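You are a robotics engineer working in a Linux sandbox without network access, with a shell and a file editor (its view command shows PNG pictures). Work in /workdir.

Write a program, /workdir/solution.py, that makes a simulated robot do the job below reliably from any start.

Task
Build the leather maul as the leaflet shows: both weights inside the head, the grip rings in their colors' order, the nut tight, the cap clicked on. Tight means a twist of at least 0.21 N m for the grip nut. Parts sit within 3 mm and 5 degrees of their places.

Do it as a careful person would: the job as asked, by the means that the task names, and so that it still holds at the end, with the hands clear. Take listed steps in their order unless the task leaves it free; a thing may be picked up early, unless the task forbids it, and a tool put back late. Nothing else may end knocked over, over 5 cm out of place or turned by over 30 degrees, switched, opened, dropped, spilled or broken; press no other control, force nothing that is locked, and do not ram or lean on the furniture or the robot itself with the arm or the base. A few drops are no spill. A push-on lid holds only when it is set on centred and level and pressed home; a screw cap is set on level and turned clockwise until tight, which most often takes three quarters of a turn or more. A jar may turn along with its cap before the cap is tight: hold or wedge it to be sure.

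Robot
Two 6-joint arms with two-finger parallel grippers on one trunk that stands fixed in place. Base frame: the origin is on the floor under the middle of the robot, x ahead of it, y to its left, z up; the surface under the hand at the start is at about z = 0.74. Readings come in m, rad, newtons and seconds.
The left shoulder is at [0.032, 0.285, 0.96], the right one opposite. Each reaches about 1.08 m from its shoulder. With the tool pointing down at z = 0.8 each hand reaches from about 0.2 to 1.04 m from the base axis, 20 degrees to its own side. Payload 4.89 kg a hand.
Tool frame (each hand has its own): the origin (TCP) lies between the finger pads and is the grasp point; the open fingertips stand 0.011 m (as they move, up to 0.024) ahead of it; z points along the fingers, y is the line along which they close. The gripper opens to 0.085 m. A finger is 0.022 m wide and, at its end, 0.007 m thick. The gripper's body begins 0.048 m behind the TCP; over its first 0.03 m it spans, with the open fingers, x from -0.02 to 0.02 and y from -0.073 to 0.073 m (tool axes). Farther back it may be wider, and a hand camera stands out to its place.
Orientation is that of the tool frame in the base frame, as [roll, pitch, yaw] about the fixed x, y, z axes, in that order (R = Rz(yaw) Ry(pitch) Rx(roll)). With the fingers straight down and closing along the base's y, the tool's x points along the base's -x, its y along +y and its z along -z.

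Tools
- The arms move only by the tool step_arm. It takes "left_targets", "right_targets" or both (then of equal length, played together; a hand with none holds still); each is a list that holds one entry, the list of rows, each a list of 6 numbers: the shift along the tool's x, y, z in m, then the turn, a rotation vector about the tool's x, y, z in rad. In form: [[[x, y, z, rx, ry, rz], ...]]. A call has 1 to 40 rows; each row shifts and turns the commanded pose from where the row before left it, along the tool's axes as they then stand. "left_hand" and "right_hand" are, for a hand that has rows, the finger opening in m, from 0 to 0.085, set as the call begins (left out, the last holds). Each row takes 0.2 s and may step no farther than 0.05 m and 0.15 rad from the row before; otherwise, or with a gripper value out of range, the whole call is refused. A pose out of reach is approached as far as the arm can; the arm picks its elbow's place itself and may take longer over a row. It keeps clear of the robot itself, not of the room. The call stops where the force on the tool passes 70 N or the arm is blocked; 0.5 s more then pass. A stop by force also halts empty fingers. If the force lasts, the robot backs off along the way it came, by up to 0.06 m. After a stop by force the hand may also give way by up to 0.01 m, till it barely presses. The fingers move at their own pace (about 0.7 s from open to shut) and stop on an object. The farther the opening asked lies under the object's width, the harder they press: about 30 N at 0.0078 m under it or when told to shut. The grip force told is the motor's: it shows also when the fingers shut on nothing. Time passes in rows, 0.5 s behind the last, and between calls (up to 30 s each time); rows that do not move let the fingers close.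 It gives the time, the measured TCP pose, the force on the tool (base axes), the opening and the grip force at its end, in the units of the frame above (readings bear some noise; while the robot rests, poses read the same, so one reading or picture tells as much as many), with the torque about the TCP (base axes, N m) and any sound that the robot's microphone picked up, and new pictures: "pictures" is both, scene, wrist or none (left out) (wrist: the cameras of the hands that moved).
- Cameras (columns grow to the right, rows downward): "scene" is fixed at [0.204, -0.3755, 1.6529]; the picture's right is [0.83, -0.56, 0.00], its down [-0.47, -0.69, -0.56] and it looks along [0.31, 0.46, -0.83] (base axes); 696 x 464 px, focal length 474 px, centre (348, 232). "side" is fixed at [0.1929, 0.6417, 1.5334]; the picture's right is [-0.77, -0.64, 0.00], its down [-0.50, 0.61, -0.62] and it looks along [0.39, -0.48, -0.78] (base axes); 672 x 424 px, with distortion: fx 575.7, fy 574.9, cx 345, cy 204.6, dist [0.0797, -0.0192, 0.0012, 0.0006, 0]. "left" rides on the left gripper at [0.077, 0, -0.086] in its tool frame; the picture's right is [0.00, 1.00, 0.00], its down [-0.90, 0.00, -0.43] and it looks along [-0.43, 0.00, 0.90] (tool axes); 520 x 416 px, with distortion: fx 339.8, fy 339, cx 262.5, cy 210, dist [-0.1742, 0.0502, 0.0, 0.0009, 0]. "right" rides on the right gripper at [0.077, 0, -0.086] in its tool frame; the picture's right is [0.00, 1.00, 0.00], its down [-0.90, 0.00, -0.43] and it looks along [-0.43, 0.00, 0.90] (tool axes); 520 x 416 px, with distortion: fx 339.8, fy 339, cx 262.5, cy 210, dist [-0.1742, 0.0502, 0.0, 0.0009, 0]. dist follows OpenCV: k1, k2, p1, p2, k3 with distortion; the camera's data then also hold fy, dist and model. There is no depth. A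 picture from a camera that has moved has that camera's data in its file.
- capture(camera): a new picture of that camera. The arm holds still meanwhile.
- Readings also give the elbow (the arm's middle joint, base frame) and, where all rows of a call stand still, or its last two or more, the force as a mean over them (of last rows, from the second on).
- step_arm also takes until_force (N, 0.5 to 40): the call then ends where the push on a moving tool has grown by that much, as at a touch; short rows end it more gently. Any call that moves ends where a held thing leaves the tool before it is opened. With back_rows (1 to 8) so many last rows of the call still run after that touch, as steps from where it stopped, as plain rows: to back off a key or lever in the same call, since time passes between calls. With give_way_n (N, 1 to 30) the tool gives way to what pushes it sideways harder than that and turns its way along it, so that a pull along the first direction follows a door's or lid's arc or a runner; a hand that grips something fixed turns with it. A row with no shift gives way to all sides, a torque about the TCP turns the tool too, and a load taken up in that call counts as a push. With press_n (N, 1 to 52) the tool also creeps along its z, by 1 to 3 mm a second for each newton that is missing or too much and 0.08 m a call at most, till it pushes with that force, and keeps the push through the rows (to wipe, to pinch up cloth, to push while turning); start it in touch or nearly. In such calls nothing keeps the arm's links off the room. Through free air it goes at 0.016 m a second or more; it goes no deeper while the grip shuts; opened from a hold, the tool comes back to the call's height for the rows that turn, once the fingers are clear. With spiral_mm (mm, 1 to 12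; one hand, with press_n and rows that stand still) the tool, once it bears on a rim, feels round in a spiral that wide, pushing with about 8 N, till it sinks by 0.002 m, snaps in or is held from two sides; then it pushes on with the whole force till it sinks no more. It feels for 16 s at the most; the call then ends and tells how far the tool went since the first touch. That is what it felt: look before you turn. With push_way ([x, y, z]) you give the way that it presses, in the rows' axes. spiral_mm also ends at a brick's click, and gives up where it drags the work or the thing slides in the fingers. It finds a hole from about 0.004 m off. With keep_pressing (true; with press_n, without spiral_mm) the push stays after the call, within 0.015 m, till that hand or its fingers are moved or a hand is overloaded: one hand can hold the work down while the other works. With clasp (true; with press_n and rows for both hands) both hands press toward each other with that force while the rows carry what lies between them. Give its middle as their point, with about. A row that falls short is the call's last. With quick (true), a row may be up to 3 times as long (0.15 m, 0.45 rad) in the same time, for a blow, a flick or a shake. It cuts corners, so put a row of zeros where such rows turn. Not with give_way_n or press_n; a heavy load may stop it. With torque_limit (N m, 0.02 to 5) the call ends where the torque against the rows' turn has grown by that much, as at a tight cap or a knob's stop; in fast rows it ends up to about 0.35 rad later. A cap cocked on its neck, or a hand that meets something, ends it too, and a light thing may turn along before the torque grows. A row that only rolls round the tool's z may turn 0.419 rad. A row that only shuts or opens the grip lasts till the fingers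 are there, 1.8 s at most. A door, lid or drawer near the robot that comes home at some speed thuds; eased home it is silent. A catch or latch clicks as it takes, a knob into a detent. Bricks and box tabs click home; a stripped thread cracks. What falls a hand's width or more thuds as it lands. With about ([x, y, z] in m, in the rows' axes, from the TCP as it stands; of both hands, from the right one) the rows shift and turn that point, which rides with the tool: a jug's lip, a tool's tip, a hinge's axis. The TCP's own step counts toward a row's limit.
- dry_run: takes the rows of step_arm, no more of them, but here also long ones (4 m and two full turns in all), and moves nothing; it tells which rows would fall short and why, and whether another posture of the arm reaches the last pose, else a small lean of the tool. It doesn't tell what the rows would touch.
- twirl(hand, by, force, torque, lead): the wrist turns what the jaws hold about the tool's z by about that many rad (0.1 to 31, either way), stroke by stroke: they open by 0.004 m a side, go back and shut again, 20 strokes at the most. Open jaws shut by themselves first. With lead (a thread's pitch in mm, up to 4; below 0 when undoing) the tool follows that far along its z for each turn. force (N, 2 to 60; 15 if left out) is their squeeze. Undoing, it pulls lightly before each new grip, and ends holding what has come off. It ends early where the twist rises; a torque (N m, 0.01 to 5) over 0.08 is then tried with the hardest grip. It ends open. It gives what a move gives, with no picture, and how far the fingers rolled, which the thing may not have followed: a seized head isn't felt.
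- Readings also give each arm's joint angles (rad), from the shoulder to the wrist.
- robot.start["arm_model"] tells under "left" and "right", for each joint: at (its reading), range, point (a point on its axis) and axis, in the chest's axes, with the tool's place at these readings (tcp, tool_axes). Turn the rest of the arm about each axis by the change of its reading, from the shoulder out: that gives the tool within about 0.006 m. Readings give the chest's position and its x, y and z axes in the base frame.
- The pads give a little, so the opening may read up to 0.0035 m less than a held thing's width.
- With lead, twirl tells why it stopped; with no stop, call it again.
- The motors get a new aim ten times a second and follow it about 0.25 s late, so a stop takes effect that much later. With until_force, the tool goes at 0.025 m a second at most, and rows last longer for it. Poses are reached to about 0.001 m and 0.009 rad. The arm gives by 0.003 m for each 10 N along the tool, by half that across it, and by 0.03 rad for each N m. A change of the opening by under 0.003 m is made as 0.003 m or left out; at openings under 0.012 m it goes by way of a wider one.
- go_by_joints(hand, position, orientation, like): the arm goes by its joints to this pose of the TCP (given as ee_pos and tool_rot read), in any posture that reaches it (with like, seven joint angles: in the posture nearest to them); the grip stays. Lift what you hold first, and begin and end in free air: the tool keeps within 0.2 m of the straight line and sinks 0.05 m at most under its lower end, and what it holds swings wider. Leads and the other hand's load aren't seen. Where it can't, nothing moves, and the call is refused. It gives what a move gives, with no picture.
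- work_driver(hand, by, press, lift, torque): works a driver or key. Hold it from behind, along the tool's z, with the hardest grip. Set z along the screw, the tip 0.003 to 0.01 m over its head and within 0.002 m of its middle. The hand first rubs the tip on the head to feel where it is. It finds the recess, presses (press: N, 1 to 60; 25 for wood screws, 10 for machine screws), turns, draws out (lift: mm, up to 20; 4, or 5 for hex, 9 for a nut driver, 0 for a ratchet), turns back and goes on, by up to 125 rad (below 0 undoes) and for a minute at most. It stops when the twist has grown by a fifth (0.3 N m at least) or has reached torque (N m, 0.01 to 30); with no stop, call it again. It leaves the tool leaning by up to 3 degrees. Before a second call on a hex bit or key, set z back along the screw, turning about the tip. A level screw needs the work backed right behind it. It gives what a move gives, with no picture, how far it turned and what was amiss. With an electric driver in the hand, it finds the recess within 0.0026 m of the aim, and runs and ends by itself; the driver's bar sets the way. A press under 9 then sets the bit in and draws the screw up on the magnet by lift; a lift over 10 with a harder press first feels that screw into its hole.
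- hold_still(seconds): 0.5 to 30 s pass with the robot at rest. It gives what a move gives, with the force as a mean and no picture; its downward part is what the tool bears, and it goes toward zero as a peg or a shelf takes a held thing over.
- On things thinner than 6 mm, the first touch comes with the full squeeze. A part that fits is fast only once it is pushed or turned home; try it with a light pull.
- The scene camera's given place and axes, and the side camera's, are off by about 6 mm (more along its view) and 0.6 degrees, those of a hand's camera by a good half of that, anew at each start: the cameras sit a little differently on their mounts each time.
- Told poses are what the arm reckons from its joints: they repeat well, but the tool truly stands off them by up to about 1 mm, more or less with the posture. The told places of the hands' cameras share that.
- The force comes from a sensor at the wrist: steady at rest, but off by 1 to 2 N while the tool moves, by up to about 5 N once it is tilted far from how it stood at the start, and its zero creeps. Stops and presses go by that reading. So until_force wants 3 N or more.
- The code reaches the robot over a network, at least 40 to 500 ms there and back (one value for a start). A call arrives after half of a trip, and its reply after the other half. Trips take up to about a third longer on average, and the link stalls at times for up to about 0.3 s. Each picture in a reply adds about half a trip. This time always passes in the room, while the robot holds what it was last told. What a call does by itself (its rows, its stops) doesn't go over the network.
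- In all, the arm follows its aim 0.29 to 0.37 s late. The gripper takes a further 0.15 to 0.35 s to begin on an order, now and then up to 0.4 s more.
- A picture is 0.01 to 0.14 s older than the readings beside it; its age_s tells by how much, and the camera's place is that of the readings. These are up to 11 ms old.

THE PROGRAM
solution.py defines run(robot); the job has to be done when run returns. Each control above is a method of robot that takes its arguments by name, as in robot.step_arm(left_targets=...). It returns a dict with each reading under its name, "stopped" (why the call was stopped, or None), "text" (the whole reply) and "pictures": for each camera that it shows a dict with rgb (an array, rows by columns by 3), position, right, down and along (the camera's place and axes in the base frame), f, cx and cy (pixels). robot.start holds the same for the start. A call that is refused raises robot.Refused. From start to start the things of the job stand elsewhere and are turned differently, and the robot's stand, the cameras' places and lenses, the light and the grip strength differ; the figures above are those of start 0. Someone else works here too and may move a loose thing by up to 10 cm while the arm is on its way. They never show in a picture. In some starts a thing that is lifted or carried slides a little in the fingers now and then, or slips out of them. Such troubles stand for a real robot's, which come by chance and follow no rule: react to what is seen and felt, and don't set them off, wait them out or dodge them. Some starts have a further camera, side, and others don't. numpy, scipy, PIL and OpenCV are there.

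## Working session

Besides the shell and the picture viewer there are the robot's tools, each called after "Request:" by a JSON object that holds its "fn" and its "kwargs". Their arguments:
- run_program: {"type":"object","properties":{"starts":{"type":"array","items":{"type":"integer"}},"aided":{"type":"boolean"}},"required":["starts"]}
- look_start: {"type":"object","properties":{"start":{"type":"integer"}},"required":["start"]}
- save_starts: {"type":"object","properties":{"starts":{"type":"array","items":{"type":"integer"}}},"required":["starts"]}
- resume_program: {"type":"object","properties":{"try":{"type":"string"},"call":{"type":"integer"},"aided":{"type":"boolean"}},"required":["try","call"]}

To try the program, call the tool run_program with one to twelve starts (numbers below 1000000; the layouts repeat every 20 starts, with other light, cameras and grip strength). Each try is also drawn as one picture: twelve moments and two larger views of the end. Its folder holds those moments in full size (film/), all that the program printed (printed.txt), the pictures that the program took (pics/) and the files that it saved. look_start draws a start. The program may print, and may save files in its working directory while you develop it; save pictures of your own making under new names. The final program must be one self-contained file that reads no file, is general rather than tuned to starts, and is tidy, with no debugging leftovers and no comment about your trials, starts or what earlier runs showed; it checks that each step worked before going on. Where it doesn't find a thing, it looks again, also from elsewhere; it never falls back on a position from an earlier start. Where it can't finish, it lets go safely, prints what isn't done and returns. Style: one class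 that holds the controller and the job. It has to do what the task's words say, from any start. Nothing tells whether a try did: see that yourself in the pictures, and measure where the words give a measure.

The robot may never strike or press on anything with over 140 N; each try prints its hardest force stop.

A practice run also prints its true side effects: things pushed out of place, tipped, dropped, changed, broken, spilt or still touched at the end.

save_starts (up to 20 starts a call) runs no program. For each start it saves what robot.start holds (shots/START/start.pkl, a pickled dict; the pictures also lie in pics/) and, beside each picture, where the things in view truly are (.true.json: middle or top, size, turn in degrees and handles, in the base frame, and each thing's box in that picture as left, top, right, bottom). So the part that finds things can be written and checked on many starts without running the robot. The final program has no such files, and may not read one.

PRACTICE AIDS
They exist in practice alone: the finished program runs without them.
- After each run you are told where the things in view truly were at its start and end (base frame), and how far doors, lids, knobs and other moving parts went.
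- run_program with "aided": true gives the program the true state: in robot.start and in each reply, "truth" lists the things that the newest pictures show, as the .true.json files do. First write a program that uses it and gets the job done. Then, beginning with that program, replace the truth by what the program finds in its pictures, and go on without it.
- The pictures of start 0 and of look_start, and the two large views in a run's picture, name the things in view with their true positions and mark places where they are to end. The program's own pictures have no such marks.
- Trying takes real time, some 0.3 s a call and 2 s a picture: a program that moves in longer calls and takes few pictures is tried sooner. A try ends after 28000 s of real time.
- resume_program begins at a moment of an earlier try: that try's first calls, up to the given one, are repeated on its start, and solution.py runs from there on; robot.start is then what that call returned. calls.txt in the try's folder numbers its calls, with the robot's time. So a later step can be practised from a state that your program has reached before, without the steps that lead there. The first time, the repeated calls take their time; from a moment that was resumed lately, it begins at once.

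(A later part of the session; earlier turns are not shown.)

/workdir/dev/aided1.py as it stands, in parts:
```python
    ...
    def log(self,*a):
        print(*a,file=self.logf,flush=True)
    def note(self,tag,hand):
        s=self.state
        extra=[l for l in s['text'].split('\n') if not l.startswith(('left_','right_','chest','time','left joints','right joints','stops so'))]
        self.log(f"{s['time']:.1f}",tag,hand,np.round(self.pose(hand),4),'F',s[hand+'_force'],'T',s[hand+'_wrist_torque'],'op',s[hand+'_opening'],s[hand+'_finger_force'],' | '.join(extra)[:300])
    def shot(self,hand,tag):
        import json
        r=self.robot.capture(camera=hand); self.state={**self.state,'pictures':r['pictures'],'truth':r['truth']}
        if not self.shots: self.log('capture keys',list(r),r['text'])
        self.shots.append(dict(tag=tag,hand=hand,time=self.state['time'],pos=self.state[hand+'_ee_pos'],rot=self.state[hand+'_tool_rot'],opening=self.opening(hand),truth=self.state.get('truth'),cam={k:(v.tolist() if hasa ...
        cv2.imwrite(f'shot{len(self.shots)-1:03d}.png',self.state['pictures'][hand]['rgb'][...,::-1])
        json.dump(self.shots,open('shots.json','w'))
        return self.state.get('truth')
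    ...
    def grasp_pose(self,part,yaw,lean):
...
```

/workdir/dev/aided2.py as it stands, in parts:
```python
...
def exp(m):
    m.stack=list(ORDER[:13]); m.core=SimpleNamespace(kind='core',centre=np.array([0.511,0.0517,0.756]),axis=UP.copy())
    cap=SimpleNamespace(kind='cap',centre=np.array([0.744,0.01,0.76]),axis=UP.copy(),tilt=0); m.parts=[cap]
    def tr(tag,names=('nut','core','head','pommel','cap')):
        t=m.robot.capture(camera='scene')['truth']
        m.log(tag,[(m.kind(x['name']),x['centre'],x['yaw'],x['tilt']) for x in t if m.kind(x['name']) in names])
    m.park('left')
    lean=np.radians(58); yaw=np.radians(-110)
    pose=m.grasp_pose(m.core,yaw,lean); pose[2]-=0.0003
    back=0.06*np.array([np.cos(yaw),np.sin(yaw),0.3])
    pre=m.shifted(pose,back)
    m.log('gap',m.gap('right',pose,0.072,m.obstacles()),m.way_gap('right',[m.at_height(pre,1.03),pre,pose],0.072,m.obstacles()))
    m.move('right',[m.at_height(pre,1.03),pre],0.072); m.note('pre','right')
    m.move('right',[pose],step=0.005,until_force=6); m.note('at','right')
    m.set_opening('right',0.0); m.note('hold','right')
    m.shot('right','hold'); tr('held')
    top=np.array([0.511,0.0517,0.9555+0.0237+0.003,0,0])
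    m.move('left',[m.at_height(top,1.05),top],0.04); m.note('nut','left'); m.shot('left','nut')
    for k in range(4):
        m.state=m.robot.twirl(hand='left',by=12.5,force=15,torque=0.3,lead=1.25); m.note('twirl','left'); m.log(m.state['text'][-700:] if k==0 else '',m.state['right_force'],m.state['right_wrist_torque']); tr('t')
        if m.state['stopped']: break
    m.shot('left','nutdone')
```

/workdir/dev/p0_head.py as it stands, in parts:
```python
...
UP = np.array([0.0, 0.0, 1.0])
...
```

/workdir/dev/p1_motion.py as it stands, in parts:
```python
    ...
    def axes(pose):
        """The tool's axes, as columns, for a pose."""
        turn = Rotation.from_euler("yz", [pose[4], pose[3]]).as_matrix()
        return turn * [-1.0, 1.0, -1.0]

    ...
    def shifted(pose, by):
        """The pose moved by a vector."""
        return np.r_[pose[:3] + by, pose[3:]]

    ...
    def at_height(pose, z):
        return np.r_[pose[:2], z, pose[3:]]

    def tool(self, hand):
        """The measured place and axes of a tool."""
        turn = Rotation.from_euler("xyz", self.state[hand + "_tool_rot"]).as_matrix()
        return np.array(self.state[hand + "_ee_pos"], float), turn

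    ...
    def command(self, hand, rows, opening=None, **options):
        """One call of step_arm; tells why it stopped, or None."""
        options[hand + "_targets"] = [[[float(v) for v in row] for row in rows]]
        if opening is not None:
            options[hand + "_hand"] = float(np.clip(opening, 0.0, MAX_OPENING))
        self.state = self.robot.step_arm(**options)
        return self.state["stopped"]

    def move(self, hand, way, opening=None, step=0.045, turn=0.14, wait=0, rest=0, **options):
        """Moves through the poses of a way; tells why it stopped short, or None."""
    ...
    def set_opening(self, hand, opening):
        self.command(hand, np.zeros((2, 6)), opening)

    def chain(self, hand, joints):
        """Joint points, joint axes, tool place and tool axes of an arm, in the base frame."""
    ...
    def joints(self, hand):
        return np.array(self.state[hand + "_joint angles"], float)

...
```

```bash
cd /workdir; python3 - <<'E'
s=open('dev/aided2.py').read()
s=s[:s.index("    for k in range(4):")]+'''
    import time
    def roll(hand,by,step=0.41,opening=None,wait=0,rest=0,**kw):
        n=int(np.ceil(abs(by)/step))
        return m.command(hand,[np.zeros(6)]*wait+[[0,0,0,0,0,by/n]]*n+[np.zeros(6)]*rest,opening,**kw)
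    def room(hand):
        q=m.joints(hand); _,d,_,A=m.chain(hand,q); s=np.sign(d[6]@A[:,2]); return 2.9-s*q[6], 2.9+s*q[6]
    total=0; 
    for k in range(8):
        roll('left',-room('left')[1],opening=0.036,wait=1); m.note('back','left')
        p,A=m.tool('left'); goal=np.r_[top[:2],top[2]-0.002-total/6.283*0.00125]
        m.command('left',[np.r_[A.T@(goal-p),0,0,0]])
        by=min(room('left')[0],34.5-total)
        st=roll('left',by,opening=0.025,wait=1,torque_limit=0.15); total+=by; m.note('turn','left')
        if k in(0,5): tr('t',('nut','core'))
        if st or total>34.4: break
    roll('left',-room('left')[1],opening=0.036,wait=1)
    st=roll('left',5.5,step=0.15,opening=0.025,wait=1,torque_limit=0.12); m.note('snug','left'); tr('t',('nut','core'))
    for k in range(9):
        roll('left',0.03,opening=0.0,rest=2); m.note('inc','left'); m.log('   right',m.state['right_wrist_torque'])
        if k%3==2: tr('t',('nut','core'))
        if abs(m.state['left_wrist_torque'][2])>0.5: break
    m.set_opening('left',0.04); m.note('open','left')
    roll('left',room('left')[0]-2.9); m.yaw['left']=0
    m.move('left',[m.at_height(m.pose('left'),1.04)]); m.shot('left','nutdone')
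    pose=m.grasp_pose(cap,0,0); pose[2]+=0.002
    m.move('left',[m.at_height(pose,1.04),m.shifted(pose,UP*0.06)],0.036); m.shot('left','near cap')
    m.move('left',[m.shifted(pose,UP*0.02)]); m.move('left',[pose],step=0.01); m.set_opening('left',0); m.note('grip','left')
    p,A=m.tool('left'); c=A.T@(cap.centre-p); c[1]=0
    top=np.array([0.511,0.0517,0.974+0.008+0.006,0,0]); top[:3]-=m.axes(top)@c
    m.move('left',[m.at_height(pose,1.04),m.at_height(top,1.04)]); m.shot('left','held cap')
    m.move('left',[top]); m.note('top','left')
    m.move('left',[m.shifted(top,-UP*0.022)],step=0.002,until_force=4); m.note('touch','left'); tr('t',('cap','nut'))
    for f in (8,16,25):
        m.command('left',np.zeros((6,6)),press_n=f); m.note('press%d'%f,'left'); tr('t',('cap','nut'))
    m.move('left',[m.shifted(m.pose('left'),UP*0.004)],step=0.001,until_force=4); m.note('pull','left')
    m.set_opening('left',0.036); m.move('left',[m.at_height(top,1.04)]); m.shot('left','capdone')
    m.set_opening('right',0.072); m.move('right',[pre]); m.note('off','right')
'''
open('dev/aided2.py','w').write(s)
E
cat dev/p0_head.py dev/p1_motion.py dev/aided1.py dev/aided2.py > solution.py
```

```text
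(no output)
```

Request:
{"fn": "resume_program", "kwargs": {"try": "007_start1", "call": 198, "aided": true}}

```text
start 1: the program ran to its end; ended at 476 s after 69 calls; force stops 0; side effects: none; picture: runs/009_start1/film.png
truly, at the start (base frame, m): maul core middle [0.511, 0.051, 0.863], turned -177.0 degrees; maul weight middle [0.525, -0.036, 0.762], turned 103.0 degrees; maul weight middle [0.495, 0.255, 0.762], turned 173.0 degrees; maul head middle [0.564, 0.355, 0.782], turned 68.0 degrees; brass collar middle [0.671, 0.198, 0.757], turned -169.0 degrees; black grip ring middle [0.596, 0.076, 0.759], turned -25.0 degrees; brown grip ring middle [0.552, -0.361, 0.759], turned 102.0 degrees; cream grip ring middle [0.696, -0.359, 0.759], turned -151.0 degrees; red grip ring middle [0.567, -0.155, 0.759], turned 76.0 degrees; red grip ring middle [0.649, -0.243, 0.759], turned 165.0 degrees; cream grip ring middle [0.519, -0.092, 0.759], turned -99.0 degrees; brown grip ring middle [0.754, -0.111, 0.759], turned 30.0 degrees; black grip ring middle [0.612, -0.303, 0.759], turned 149.0 degrees; pommel disc middle [0.709, 0.104, 0.757], turned -64.0 degrees; grip nut middle [0.663, 0.256, 0.759], turned -48.0 degrees; end cap middle [0.744, 0.01, 0.76], turned -141.0 degrees
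truly, at the end (base frame, m): maul core middle [0.512, 0.051, 0.863], turned -178.0 degrees; maul head middle [0.512, 0.052, 0.79], turned 82.0 degrees; brass collar middle [0.512, 0.052, 0.825], turned 172.0 degrees; black grip ring middle [0.512, 0.051, 0.837], turned -17.0 degrees; brown grip ring middle [0.512, 0.051, 0.85], turned 109.0 degrees; cream grip ring middle [0.512, 0.051, 0.864], turned -154.0 degrees; red grip ring middle [0.512, 0.052, 0.877], turned 73.0 degrees; red grip ring middle [0.512, 0.052, 0.891], turned 164.0 degrees; cream grip ring middle [0.512, 0.051, 0.904], turned -100.0 degrees; brown grip ring middle [0.512, 0.051, 0.918], turned 29.0 degrees; black grip ring middle [0.512, 0.051, 0.931], turned 148.0 degrees; pommel disc middle [0.512, 0.051, 0.943], turned -65.0 degrees; grip nut middle [0.512, 0.051, 0.955], turned -55.0 degrees; end cap middle [0.512, 0.051, 0.973], turned -141.0 degrees; maul board middle [0.637, 0.037, 0.746], turned -90.0 degrees; maul leaflet middle [0.92, 0.031, 0.873], turned -90.0 degrees
```

```bash
cd /workdir; tail -n +8 runs/009_*/log.txt | sed 's/  */ /g; s/; the commanded.*got//' | cut -c1-240
```

```text
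354.9 nut left [ 0.5092 0.0511 0.9843 -0.0016 0.004 ] F [0.5, -1.5, 0.2] T [0.21, 0.08, 0.03] op 0.04 0.0 
357.3 back left [5.0920e-01 5.1400e-02 9.8440e-01 2.4466e+00 1.0000e-03] F [0.0, -0.8, -0.2] T [0.13, 0.01, -0.01] op 0.0359 0.1 
363.2 turn left [ 0.5117 0.0515 0.979 2.9376 -0. ] F [1.1, -1.2, -0.8] T [0.16, 0.14, -0.01] op 0.0275 15.7 
t [('core', [0.512, 0.051, 0.863], -178.0, 0), ('nut', [0.512, 0.051, 0.962], -20.0, 0)]
368.7 back left [5.1120e-01 5.1600e-02 9.8060e-01 2.4456e+00 2.0000e-03] F [0.9, -1.5, 0.1] T [0.21, 0.12, 0.01] op 0.0367 0.2 
375.1 turn left [ 0.5113 0.0514 0.9773 2.9336 -0.004 ] F [0.6, -1.4, 0.1] T [0.26, -0.03, 0.03] op 0.0273 20.4 
380.3 back left [0.5109 0.0516 0.9786 2.4466 0.005 ] F [0.3, -1.9, 0.0] T [0.28, 0.04, 0.0] op 0.0365 0.0 
386.0 turn left [5.1110e-01 5.1600e-02 9.7660e-01 2.9356e+00 1.0000e-03] F [0.4, -1.1, -1.0] T [0.25, 0.05, 0.04] op 0.0273 21.0 
390.3 back left [0.5114 0.0513 0.9781 2.4486 0.004 ] F [0.1, -0.8, -0.7] T [0.12, 0.02, 0.0] op 0.0365 0.0 
396.2 turn left [5.1060e-01 5.2000e-02 9.7530e-01 2.9376e+00 2.0000e-03] F [0.8, -1.7, -0.7] T [0.36, 0.1, 0.03] op 0.0267 20.9 
400.4 back left [0.5108 0.0517 0.9766 2.4466 0.003 ] F [1.1, -1.0, -0.6] T [0.15, 0.15, 0.0] op 0.0365 0.0 
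406.7 turn left [5.1070e-01 5.2100e-02 9.7460e-01 2.9356e+00 2.0000e-03] F [1.3, -0.5, -2.6] T [0.11, 0.09, 0.02] op 0.0273 20.9 
411.9 back left [0.511 0.0518 0.9755 2.4456 0. ] F [0.5, -0.9, -0.4] T [0.14, 0.08, -0.01] op 0.0365 0.0 
417.9 turn left [ 5.1080e-01 5.1400e-02 9.7360e-01 -3.0736e+00 -2.0000e-03] F [0.0, -0.4, -3.8] T [0.13, -0.03, 0.0] op 0.0273 20.5 
t [('core', [0.512, 0.052, 0.863], -178.0, 0), ('nut', [0.512, 0.052, 0.956], 137.0, 0)]
430.9 snug left [ 0.5115 0.0516 0.9743 -0.6436 -0.002 ] F [1.3, -1.7, 0.4] T [0.19, 0.08, -0.08] op 0.0281 21.1 stopped in row 23 (left hand): the torque grew by the amount asked; the commanded pose is now the measured one
t [('core', [0.511, 0.052, 0.863], -178.0, 1), ('nut', [0.51, 0.052, 0.955], -40.0, 1)]
432.5 inc left [ 0.5117 0.0515 0.9743 -0.6666 -0.002 ] F [1.1, -1.4, 0.3] T [0.14, 0.09, 0.1] op 0.0281 42.2 
 right [0.08, 0.02, -0.02]
433.9 inc left [ 0.5118 0.0514 0.9743 -0.6966 -0.002 ] F [0.0, -1.4, 0.1] T [0.28, -0.1, 0.09] op 0.0281 42.5 
 right [0.13, 0.37, -0.02]
435.2 inc left [ 0.5115 0.0515 0.9743 -0.7316 -0.003 ] F [2.0, -2.1, 0.2] T [0.13, 0.28, 0.11] op 0.0281 42.3 
 right [0.13, -0.38, -0.08]
t [('core', [0.511, 0.052, 0.863], -178.0, 0), ('nut', [0.51, 0.052, 0.955], -45.0, 0)]
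436.8 inc left [ 0.5116 0.0514 0.9743 -0.7556 -0.003 ] F [2.3, -2.3, 0.4] T [0.11, 0.29, 0.09] op 0.0281 42.7 
 right [0.04, -0.42, -0.07]
438.1 inc left [ 0.5117 0.0513 0.9743 -0.7886 -0.003 ] F [2.5, -2.1, 0.1] T [0.11, 0.38, 0.11] op 0.0281 42.6 
 right [0.11, -0.36, -0.11]
439.6 inc left [ 0.5117 0.0512 0.9743 -0.8166 -0.003 ] F [0.0, -0.8, 0.0] T [0.19, -0.24, 0.07] op 0.0281 42.5 
 right [0.04, 0.37, 0.0]
t [('core', [0.511, 0.052, 0.863], -178.0, 0), ('nut', [0.511, 0.052, 0.955], -50.0, 0)]
441.2 inc left [ 0.5113 0.0513 0.9743 -0.8486 -0.005 ] F [1.6, -1.7, 0.2] T [0.15, 0.14, 0.18] op 0.0281 42.4 
 right [0.05, -0.12, -0.19]
442.5 inc left [ 0.5115 0.0512 0.9743 -0.8796 -0.003 ] F [0.1, -0.9, 0.1] T [0.26, -0.17, 0.08] op 0.0281 42.0 
 right [0.09, 0.44, -0.07]
443.9 inc left [ 0.5116 0.0511 0.9743 -0.9076 -0.005 ] F [-0.3, -1.5, 0.3] T [0.32, -0.12, 0.12] op 0.0281 42.3 
 right [0.13, 0.38, -0.14]
t [('core', [0.511, 0.052, 0.863], -178.0, 0), ('nut', [0.511, 0.052, 0.955], -55.0, 0)]
445.6 open left [ 0.5119 0.052 0.9742 -0.9096 -0.003 ] F [0.7, -1.5, 0.1] T [0.22, 0.11, 0.02] op 0.0397 0.1 
455.4 grip left [7.444e-01 1.020e-02 7.796e-01 6.000e-04 5.000e-03] F [0.6, -1.5, 0.2] T [0.21, 0.08, 0.02] op 0.0216 44.0 
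459.7 top left [ 5.1170e-01 5.1400e-02 1.0079e+00 6.0000e-04 -2.0000e-03] F [0.2, -1.1, -0.1] T [0.15, 0.01, 0.0] op 0.0216 43.6 
462.4 touch left [ 5.118e-01 5.140e-02 9.937e-01 6.000e-04 -2.000e-03] F [0.4, -1.5, 1.5] T [0.22, 0.04, 0.01] op 0.0216 43.9 stopped in row 10 (left hand): the force on the tool changed by as much as was asked
t [('nut', [0.512, 0.051, 0.955], -55.0, 0), ('cap', [0.512, 0.051, 0.974], -141.0, 0)]
464.6 press8 left [ 5.115e-01 5.130e-02 9.935e-01 -4.000e-04 -5.000e-03] F [0.9, -1.9, 7.4] T [0.28, 0.02, 0.01] op 0.0216 43.8 
t [('nut', [0.512, 0.051, 0.955], -55.0, 0), ('cap', [0.512, 0.051, 0.974], -141.0, 1)]
466.8 press16 left [ 5.117e-01 5.130e-02 9.927e-01 -4.000e-04 -5.000e-03] F [-0.3, -0.1, 16.5] T [0.22, 0.13, 0.0] op 0.0216 43.8 heard: snap
t [('nut', [0.512, 0.051, 0.955], -55.0, 0), ('cap', [0.512, 0.051, 0.973], -141.0, 0)]
469.0 press25 left [ 5.118e-01 5.120e-02 9.926e-01 -4.000e-04 -9.000e-03] F [-1.3, 0.3, 25.0] T [0.28, 0.14, -0.01] op 0.0216 44.0 
t [('nut', [0.512, 0.051, 0.955], -55.0, 0), ('cap', [0.512, 0.051, 0.973], -141.0, 0)]
470.3 pull left [ 5.119e-01 5.130e-02 9.927e-01 6.000e-04 -4.000e-03] F [0.3, -0.5, 0.7] T [0.09, 0.08, 0.0] op 0.0216 43.7 stopped in row 2 (left hand): the force on the tool changed by as much as was asked
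476.1 off right [ 0.4874 -0.014 0.7914 -1.9185 1.012 ] F [-0.1, -1.7, 0.2] T [0.0, 0.04, 0.15] op 0.0721 0.0 
```

```bash
cd /workdir; ls; ls dev tmp runs; cat dev/p0_head.py; cat dev/p1_motion.py
```

```text
dev
pics
runs
shots
solution.py
start0
tmp
dev:
aided1.py
aided2.py
base.py
cam.py
e1.py
e2.py
e3.py
e4.py
fake.py
mont.py
p0_head.py
p1_motion.py

runs:
002_start0
003_start0
004_start0
005_start10
005_start14
005_start4
005_start7
006_start0
006_start1
006_start10
006_start2
006_start3
006_start6
006_start8
006_start9
007_start1
008_start1
009_start1

tmp:
a.png
b.png
f.py
lay.py
leaf0.png
log.txt
m.py
scene_0.png
scene_12.png
scene_16.png
scene_4.png
scene_8.png
"""Builds the leather maul: weights, head, collar, grip rings, pommel disc, nut and cap."""

from types import SimpleNamespace

import cv2
import numpy as np
from scipy import ndimage
from scipy.optimize import least_squares, linear_sum_assignment
from scipy.spatial.distance import cdist
from scipy.spatial.transform import Rotation

UP = np.array([0.0, 0.0, 1.0])
HANDS = ("left", "right")
SIDE = {"left": 1.0, "right": -1.0}

# Radius, height and bore radius of each kind of part; for the core, of its foot.
RING = (0.017, 0.01333, 0.0055)
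SHAPES = {
    "core": (0.028, 0.008, 0.0),
    "weight": (0.015, 0.020, 0.0055),
    "head": (0.0275, 0.060, 0.0055),
    "collar": (0.020, 0.010, 0.0055),
    "black ring": RING,
    "brown ring": RING,
    "cream ring": RING,
    "red ring": RING,
    "pommel": (0.0195, 0.010, 0.0055),
    "nut": (0.014, 0.015, 0.0045),
    "cap": (0.011, 0.016, 0.0),
}
# The rod's sections as (radius, from, to), measured from the underside of the foot.
ROD = ((0.005, 0.008, 0.192), (0.004, 0.192, 0.202), (0.003, 0.202, 0.222))
CORE_LENGTH = 0.222
ORDER = ("weight", "weight", "head", "collar",
         "black ring", "brown ring", "cream ring", "red ring",
         "red ring", "cream ring", "brown ring", "black ring",
         "pommel", "nut", "cap")
TABLE_HEIGHT = 0.74
BOARD_THICKNESS = 0.012
LEAFLET_LEAN = np.radians(25)
WALL_BEHIND = 0.18

MAX_OPENING = 0.085
MIN_GAP = 0.006
BOX_CORNERS = np.array(list(np.ndindex(2, 2, 2)), bool)
HAND_BALLS = np.array([[0, 0, 0, 0.04], [0, 0.035, -0.055, 0.045], [0, -0.035, -0.055, 0.045],
                       [0, 0, -0.1, 0.06], [0.083, 0, -0.098, 0.025]])


class Trouble(Exception):
    """A step did not work; the text says which."""


class MaulBuilder:
    """The controller and the job.

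    A hand's pose is (x, y, z, yaw, lean). The fingers always close level; lean is 0 with the
    fingers straight down and grows as the hand tips over with its camera going up.
    """

    # ------------------------------------------------------------------ arms

    @staticmethod
    def axes(pose):
        """The tool's axes, as columns, for a pose."""
        turn = Rotation.from_euler("yz", [pose[4], pose[3]]).as_matrix()
        return turn * [-1.0, 1.0, -1.0]

    @staticmethod
    def shifted(pose, by):
        """The pose moved by a vector."""
        return np.r_[pose[:3] + by, pose[3:]]

    @staticmethod
    def at_height(pose, z):
        return np.r_[pose[:2], z, pose[3:]]

    def tool(self, hand):
        """The measured place and axes of a tool."""
        turn = Rotation.from_euler("xyz", self.state[hand + "_tool_rot"]).as_matrix()
        return np.array(self.state[hand + "_ee_pos"], float), turn

    def pose(self, hand):
        """The measured pose, its yaw counted on from the last one."""
        place, turn = self.tool(hand)
        yaw = np.arctan2(-turn[0, 1], turn[1, 1])
        yaw += 2 * np.pi * np.round((self.yaw[hand] - yaw) / (2 * np.pi))
        return np.r_[place, yaw, np.arctan2(turn[2, 0], -turn[2, 2])]

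    def opening(self, hand):
        return self.state[hand + "_opening"]

    @staticmethod
    def between(poses, step, turn):
        """Poses along the legs of a way, no farther apart than step and turn."""
        out = []
        for a, b in zip(poses, poses[1:]):
            need = max(np.linalg.norm(b[:3] - a[:3]) / step, np.linalg.norm(b[3:] - a[3:]) / turn)
            count = int(np.ceil(need - 1e-6))
            out += [a + (b - a) * (i + 1) / count for i in range(count)]
        return out

    def command(self, hand, rows, opening=None, **options):
        """One call of step_arm; tells why it stopped, or None."""
        options[hand + "_targets"] = [[[float(v) for v in row] for row in rows]]
        if opening is not None:
            options[hand + "_hand"] = float(np.clip(opening, 0.0, MAX_OPENING))
        self.state = self.robot.step_arm(**options)
        return self.state["stopped"]

    def move(self, hand, way, opening=None, step=0.045, turn=0.14, wait=0, rest=0, **options):
        """Moves through the poses of a way; tells why it stopped short, or None."""
        place, axes = self.tool(hand)
        poses = self.between([self.pose(hand), *way], step, turn)
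        poses = [None] * wait + poses + [None] * rest
        rows = []
        for pose in poses:
            if pose is None:
                rows.append(np.zeros(6))
                continue
            goal = self.axes(pose)
            rows.append(np.r_[axes.T @ (pose[:3] - place), Rotation.from_matrix(axes.T @ goal).as_rotvec()])
            place, axes = pose[:3], goal
        for first in range(0, len(rows), 40):
            stopped = self.command(hand, rows[first:first + 40], opening, **options)
            self.follow_yaw(hand, poses[first:first + 40])
            if stopped:
                return stopped
        return None

    def follow_yaw(self, hand, poses):
        """Keeps count of the hand's yaw from the pose of a way that it came nearest to."""
        place, axes = self.tool(hand)
        poses = [pose for pose in poses if pose is not None]
        if poses:
            misses = [np.linalg.norm(pose[:3] - place) + 0.1 * np.linalg.norm(self.axes(pose) - axes)
                      for pose in poses]
            self.yaw[hand] = poses[int(np.argmin(misses))][3]

    def set_opening(self, hand, opening):
        self.command(hand, np.zeros((2, 6)), opening)

    def chain(self, hand, joints):
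        """Joint points, joint axes, tool place and tool axes of an arm, in the base frame."""
        model = self.robot.start["arm_model"][hand]
        turn = np.array(self.robot.start["chest axes"]).T
        shift = np.array(self.robot.start["chest position"])
        turns = Rotation.from_rotvec(np.array(model["axis"]) * (joints - model["at"])[:, None]).as_matrix()
        points, directions = [], []
        for point, axis, own in zip(np.array(model["point"]), np.array(model["axis"]), turns):
            points.append(turn @ point + shift)
            directions.append(turn @ axis)
            turn = turn @ own
            shift = points[-1] - turn @ point
        return (np.array(points), np.array(directions), turn @ model["tcp"] + shift,
                turn @ np.array(model["tool_axes"]).T)

    def joints(self, hand):
        return np.array(self.state[hand + "_joint angles"], float)

    def solve(self, hand, pose, joints):
        """Joint angles for a pose, found from nearby ones; None if it lies near or beyond a limit."""
        goal = self.axes(pose)
        for _ in range(12):
            points, directions, place, axes = self.chain(hand, joints)
            miss = np.r_[pose[:3] - place, Rotation.from_matrix(goal @ axes.T).as_rotvec()]
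            if np.abs(miss).max() < 5e-4:
                break
            jacobian = np.vstack([np.cross(directions, place - points).T, directions.T])
            change = jacobian.T @ np.linalg.solve(jacobian @ jacobian.T + 1e-6 * np.eye(6), miss)
            joints = joints + change * min(1.0, 0.4 / np.abs(change).max())
        else:
            return None
        low, high = np.array(self.robot.start["arm_model"][hand]["range"]).T
        inside = np.all(((joints > low + 0.12) & (joints < high - 0.12)) | (low == high))
        return joints if inside and joints[3] > 0.3 and np.sin(joints[5]) > 0.35 else None

    # ------------------------------------------------------------- clearance

    @staticmethod
    def reach(opening):
        """How far the fingertips stand ahead of the TCP."""
        return np.interp(opening, [0.010, 0.022, 0.035, 0.045, 0.056, 0.071, 0.085],
                         [0.0246, 0.024, 0.023, 0.0217, 0.0196, 0.0162, 0.011])

    def hand_boxes(self, opening):
        """The hand as boxes in the tool frame: low corners, high corners. The two pads come first."""
        half, tip = opening / 2, self.reach(opening)
        fingers = [((-0.011, half, tip - 0.0375), (0.011, half + 0.008, tip)),
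                   ((-0.014, half - 0.002, tip - 0.052), (0.014, half + 0.030, tip - 0.031)),
                   ((-0.019, min(half, 0.5 * half + 0.006), -0.085), (0.019, 0.058 + 0.36 * half, tip - 0.05))]
        boxes = []
        for low, high in fingers:
            boxes += [(low, high), ((low[0], -high[1], low[2]), (high[0], -low[1], high[2]))]
        boxes += [((-0.020, -0.045, -0.100), (0.020, 0.045, -0.048)),
                  ((-0.035, -0.035, -0.140), (0.035, 0.035, -0.098)),
                  ((-0.057, -0.017, -0.118), (-0.030, 0.017, -0.079)),
                  ((0.035, -0.007, -0.125), (0.070, 0.007, -0.098)),
                  ((0.064, -0.014, -0.115), (0.093, 0.014, -0.080)),
                  ((0.090, -0.014, -0.110), (0.102, 0.014, -0.090))]
        boxes = np.array(boxes)
        return boxes[:, 0], boxes[:, 1]

    def arm_balls(self, hand, pose, joints):
        """Balls (x, y, z, radius) that cover the wrist and, given joint angles, the arm."""
        along = self.axes(pose)[:, 2]
        links = [(pose[:3] - 0.135 * along, pose[:3] - 0.275 * along, 0.043)]
        if joints is not None:
            points = self.chain(hand, joints)[0]
            wrist, inward = pose[:3] - 0.242 * along, points[5] - points[4]
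            links += [(wrist, points[5] + 0.2 * (points[5] - wrist), 0.045),
                      (points[5], points[4] - 0.2 * inward, 0.047),
                      (points[4], points[3], 0.052)]
        balls = []
        for a, b, radius in links:
            count = int(np.linalg.norm(b - a) / 0.025) + 2
            balls.append(np.c_[np.linspace(a, b, count), np.full(count, radius)])
        return np.vstack(balls)

    @staticmethod
    def across(axis):
        """Two unit vectors square to an axis (or to each of many) and to each other."""
        first = np.cross(axis, np.where(np.abs(axis[..., :1]) < 0.8, [1.0, 0.0, 0.0], [0.0, 1.0, 0.0]))
        first /= np.linalg.norm(first, axis=-1, keepdims=True)
        return first, np.cross(axis, first)

    def part_points(self, part):
        """Points (x, y, z, 0) over a part's surface."""
        radius, height, _ = SHAPES[part.kind]
        u, v = self.across(part.axis)
        angles = np.linspace(0, 2 * np.pi, int(radius / 0.001), endpoint=False)
        circle = np.outer(np.cos(angles), u) + np.outer(np.sin(angles), v)
        rings = [(radius, h) for h in np.linspace(-height / 2, height / 2, int(height / 0.01) + 2)]
        rings += [(radius / 2, height / 2), (radius / 2, -height / 2)]
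        points = np.vstack([part.centre + r * circle + h * part.axis for r, h in rings])
        return np.c_[points, np.zeros(len(points))]

    def maul_points(self):
        """Points and balls over the core and what has been put on it."""
        if self.core is None:
            return np.zeros((0, 4))
        rod = [np.r_[self.on_rod(h), radius] for radius, low, high in ROD for h in np.arange(low, high, 0.004)]
        return np.vstack([rod, *[self.part_points(part) for part in (self.core, *self.stack_parts())]])

    def obstacles(self, but=None):
        """Points and balls over the maul and all loose parts but one."""
        clouds = [self.part_points(part) for part in self.parts if part is not but]
        if but is not self.core or but is None:
            clouds.append(self.maul_points())
        return np.vstack([np.zeros((0, 4)), *clouds])

    def board_margin(self, points):
        """How far inside the board's outline points lie; below 0 outside."""
        local = (np.asarray(points)[..., :2] - self.board.centre) @ self.board.axes
        return np.min(self.board.half - np.abs(local), axis=-1)

    def ground(self, points, slack=0.0):
        """The height of the board or the table under points."""
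        return np.where(self.board_margin(points) > -slack, self.board.top, self.board.top - BOARD_THICKNESS)

    def back_margin(self, points):
        """How far points stay in front of the leaflet, which leans back behind the board, and the wall."""
        behind = (points[..., :2] - self.board.centre) @ self.board.axes[:, 0] - self.board.half[0]
        height = np.maximum(points[..., 2] - self.board.top, 0.0)
        return np.minimum(np.sin(LEAFLET_LEAN) * height - np.cos(LEAFLET_LEAN) * behind, WALL_BEHIND - behind)

    def gap(self, hand, pose, opening, obstacles, joints=None, load=None):
        """The room that the hand, its load and, given joint angles, the arm have to spare."""
        axes = self.axes(pose)
        low, high = self.hand_boxes(opening)
        corners = np.where(BOX_CORNERS, high[:, None], low[:, None]) @ axes.T + pose[:3]
        balls = self.arm_balls(hand, pose, joints)
        rest = corners[2:].reshape(-1, 3)
        gaps = [np.min(rest[:, 2] - self.ground(rest, 0.02)) + 0.004,
                np.min(balls[:, 2] - balls[:, 3]) - self.board.top - 0.005,
                np.min(self.back_margin(corners)),
                np.min(self.back_margin(balls[:, :3]) - balls[:, 3]) - 0.005]
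        near = obstacles[np.linalg.norm(obstacles[:, :3] - pose[:3] + 0.05 * axes[:, 2], axis=1) < 0.17]
        if len(near):
            local = ((near[:, :3] - pose[:3]) @ axes)[:, None]
            outside = np.linalg.norm(np.maximum(np.maximum(low - local, local - high), 0.0), axis=2)
            spare = (outside - near[:, 3:]).min(axis=0)
            gaps += [2 * spare[:2].min(), spare[2:].min()]
        if load is not None:
            balls = np.vstack([balls, np.c_[load[:, :3] @ axes.T + pose[:3], load[:, 3]]])
        others = obstacles[obstacles[:, 2] > np.min(balls[:, 2] - balls[:, 3]) - 0.03]
        if len(others):
            gaps.append(np.min(cdist(balls[:, :3], others[:, :3]) - balls[:, 3:] - others[:, 3]) - 0.004)
        if joints is not None:
            other = self.other(hand)
            there = self.pose(other)
            theirs = np.vstack([self.arm_balls(other, there, self.joints(other)), self.hand_balls(there)])
            ours = np.vstack([balls, self.hand_balls(pose)])
            gaps.append(np.min(cdist(ours[:, :3], theirs[:, :3]) - ours[:, 3:] - theirs[:, 3]) - 0.01)
        return min(gaps)

    def hand_balls(self, pose):
        return np.c_[HAND_BALLS[:, :3] @ self.axes(pose).T + pose[:3], HAND_BALLS[:, 3]]

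    @staticmethod
    def other(hand):
        return HANDS[1 - HANDS.index(hand)]

    def way_gap(self, hand, way, opening, obstacles, load=None, start=None):
        """The least room along a way and the joint angles at its end; (-1, None) if the arm can't follow."""
        first, joints = start or (self.pose(hand), self.joints(hand))
        least = 1.0
        for pose in self.between([first, *way], 0.02, 0.12):
            joints = self.solve(hand, pose, joints)
            if joints is None:
                return -1.0, None
            least = min(least, self.gap(hand, pose, opening, obstacles, joints, load))
            if least < 0:
                return least, None
        return least, joints

    def safe_height(self):
        """A height of the TCP at which a hand and what it holds pass over the rod."""
        return self.board.top + CORE_LENGTH + 0.055

    def route(self, hand, goal, opening, obstacles, load=None, start=None, drop=0.0):
        """A clear way to a pose, over the rod's height: the way and the joint angles at its end, or None."""
        first, joints = start or (self.pose(hand), self.joints(hand))
        height = max(self.safe_height() + drop, goal[2])
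        rise, over = self.at_height(first, max(height, first[2])), self.at_height(goal, height)
        middle = np.r_[(rise[:3] + over[:3]) / 2, (rise[3] + over[3]) / 2, 0.0]
        for way in ([over], [middle, over]):
            if self.way_gap(hand, [rise], opening, np.zeros((0, 4)), start=(first, joints))[1] is None:
                return None
            raised = self.way_gap(hand, [rise], opening, np.zeros((0, 4)), start=(first, joints))[1]
            least, end = self.way_gap(hand, [*way, goal], opening, obstacles, load, (rise, raised))
            if least >= MIN_GAP:
                return [rise, *way, goal], end
        return None

    def park(self, hand):
        """Takes a hand up and out to its own side."""
        goal = np.array([0.50, 0.47 * SIDE[hand], self.safe_height() + 0.04, 0.0, 0.0])
        here = self.pose(hand)
        if np.linalg.norm(here - goal) > 0.02:
            self.move(hand, [self.at_height(here, max(here[2], goal[2])), goal])
```

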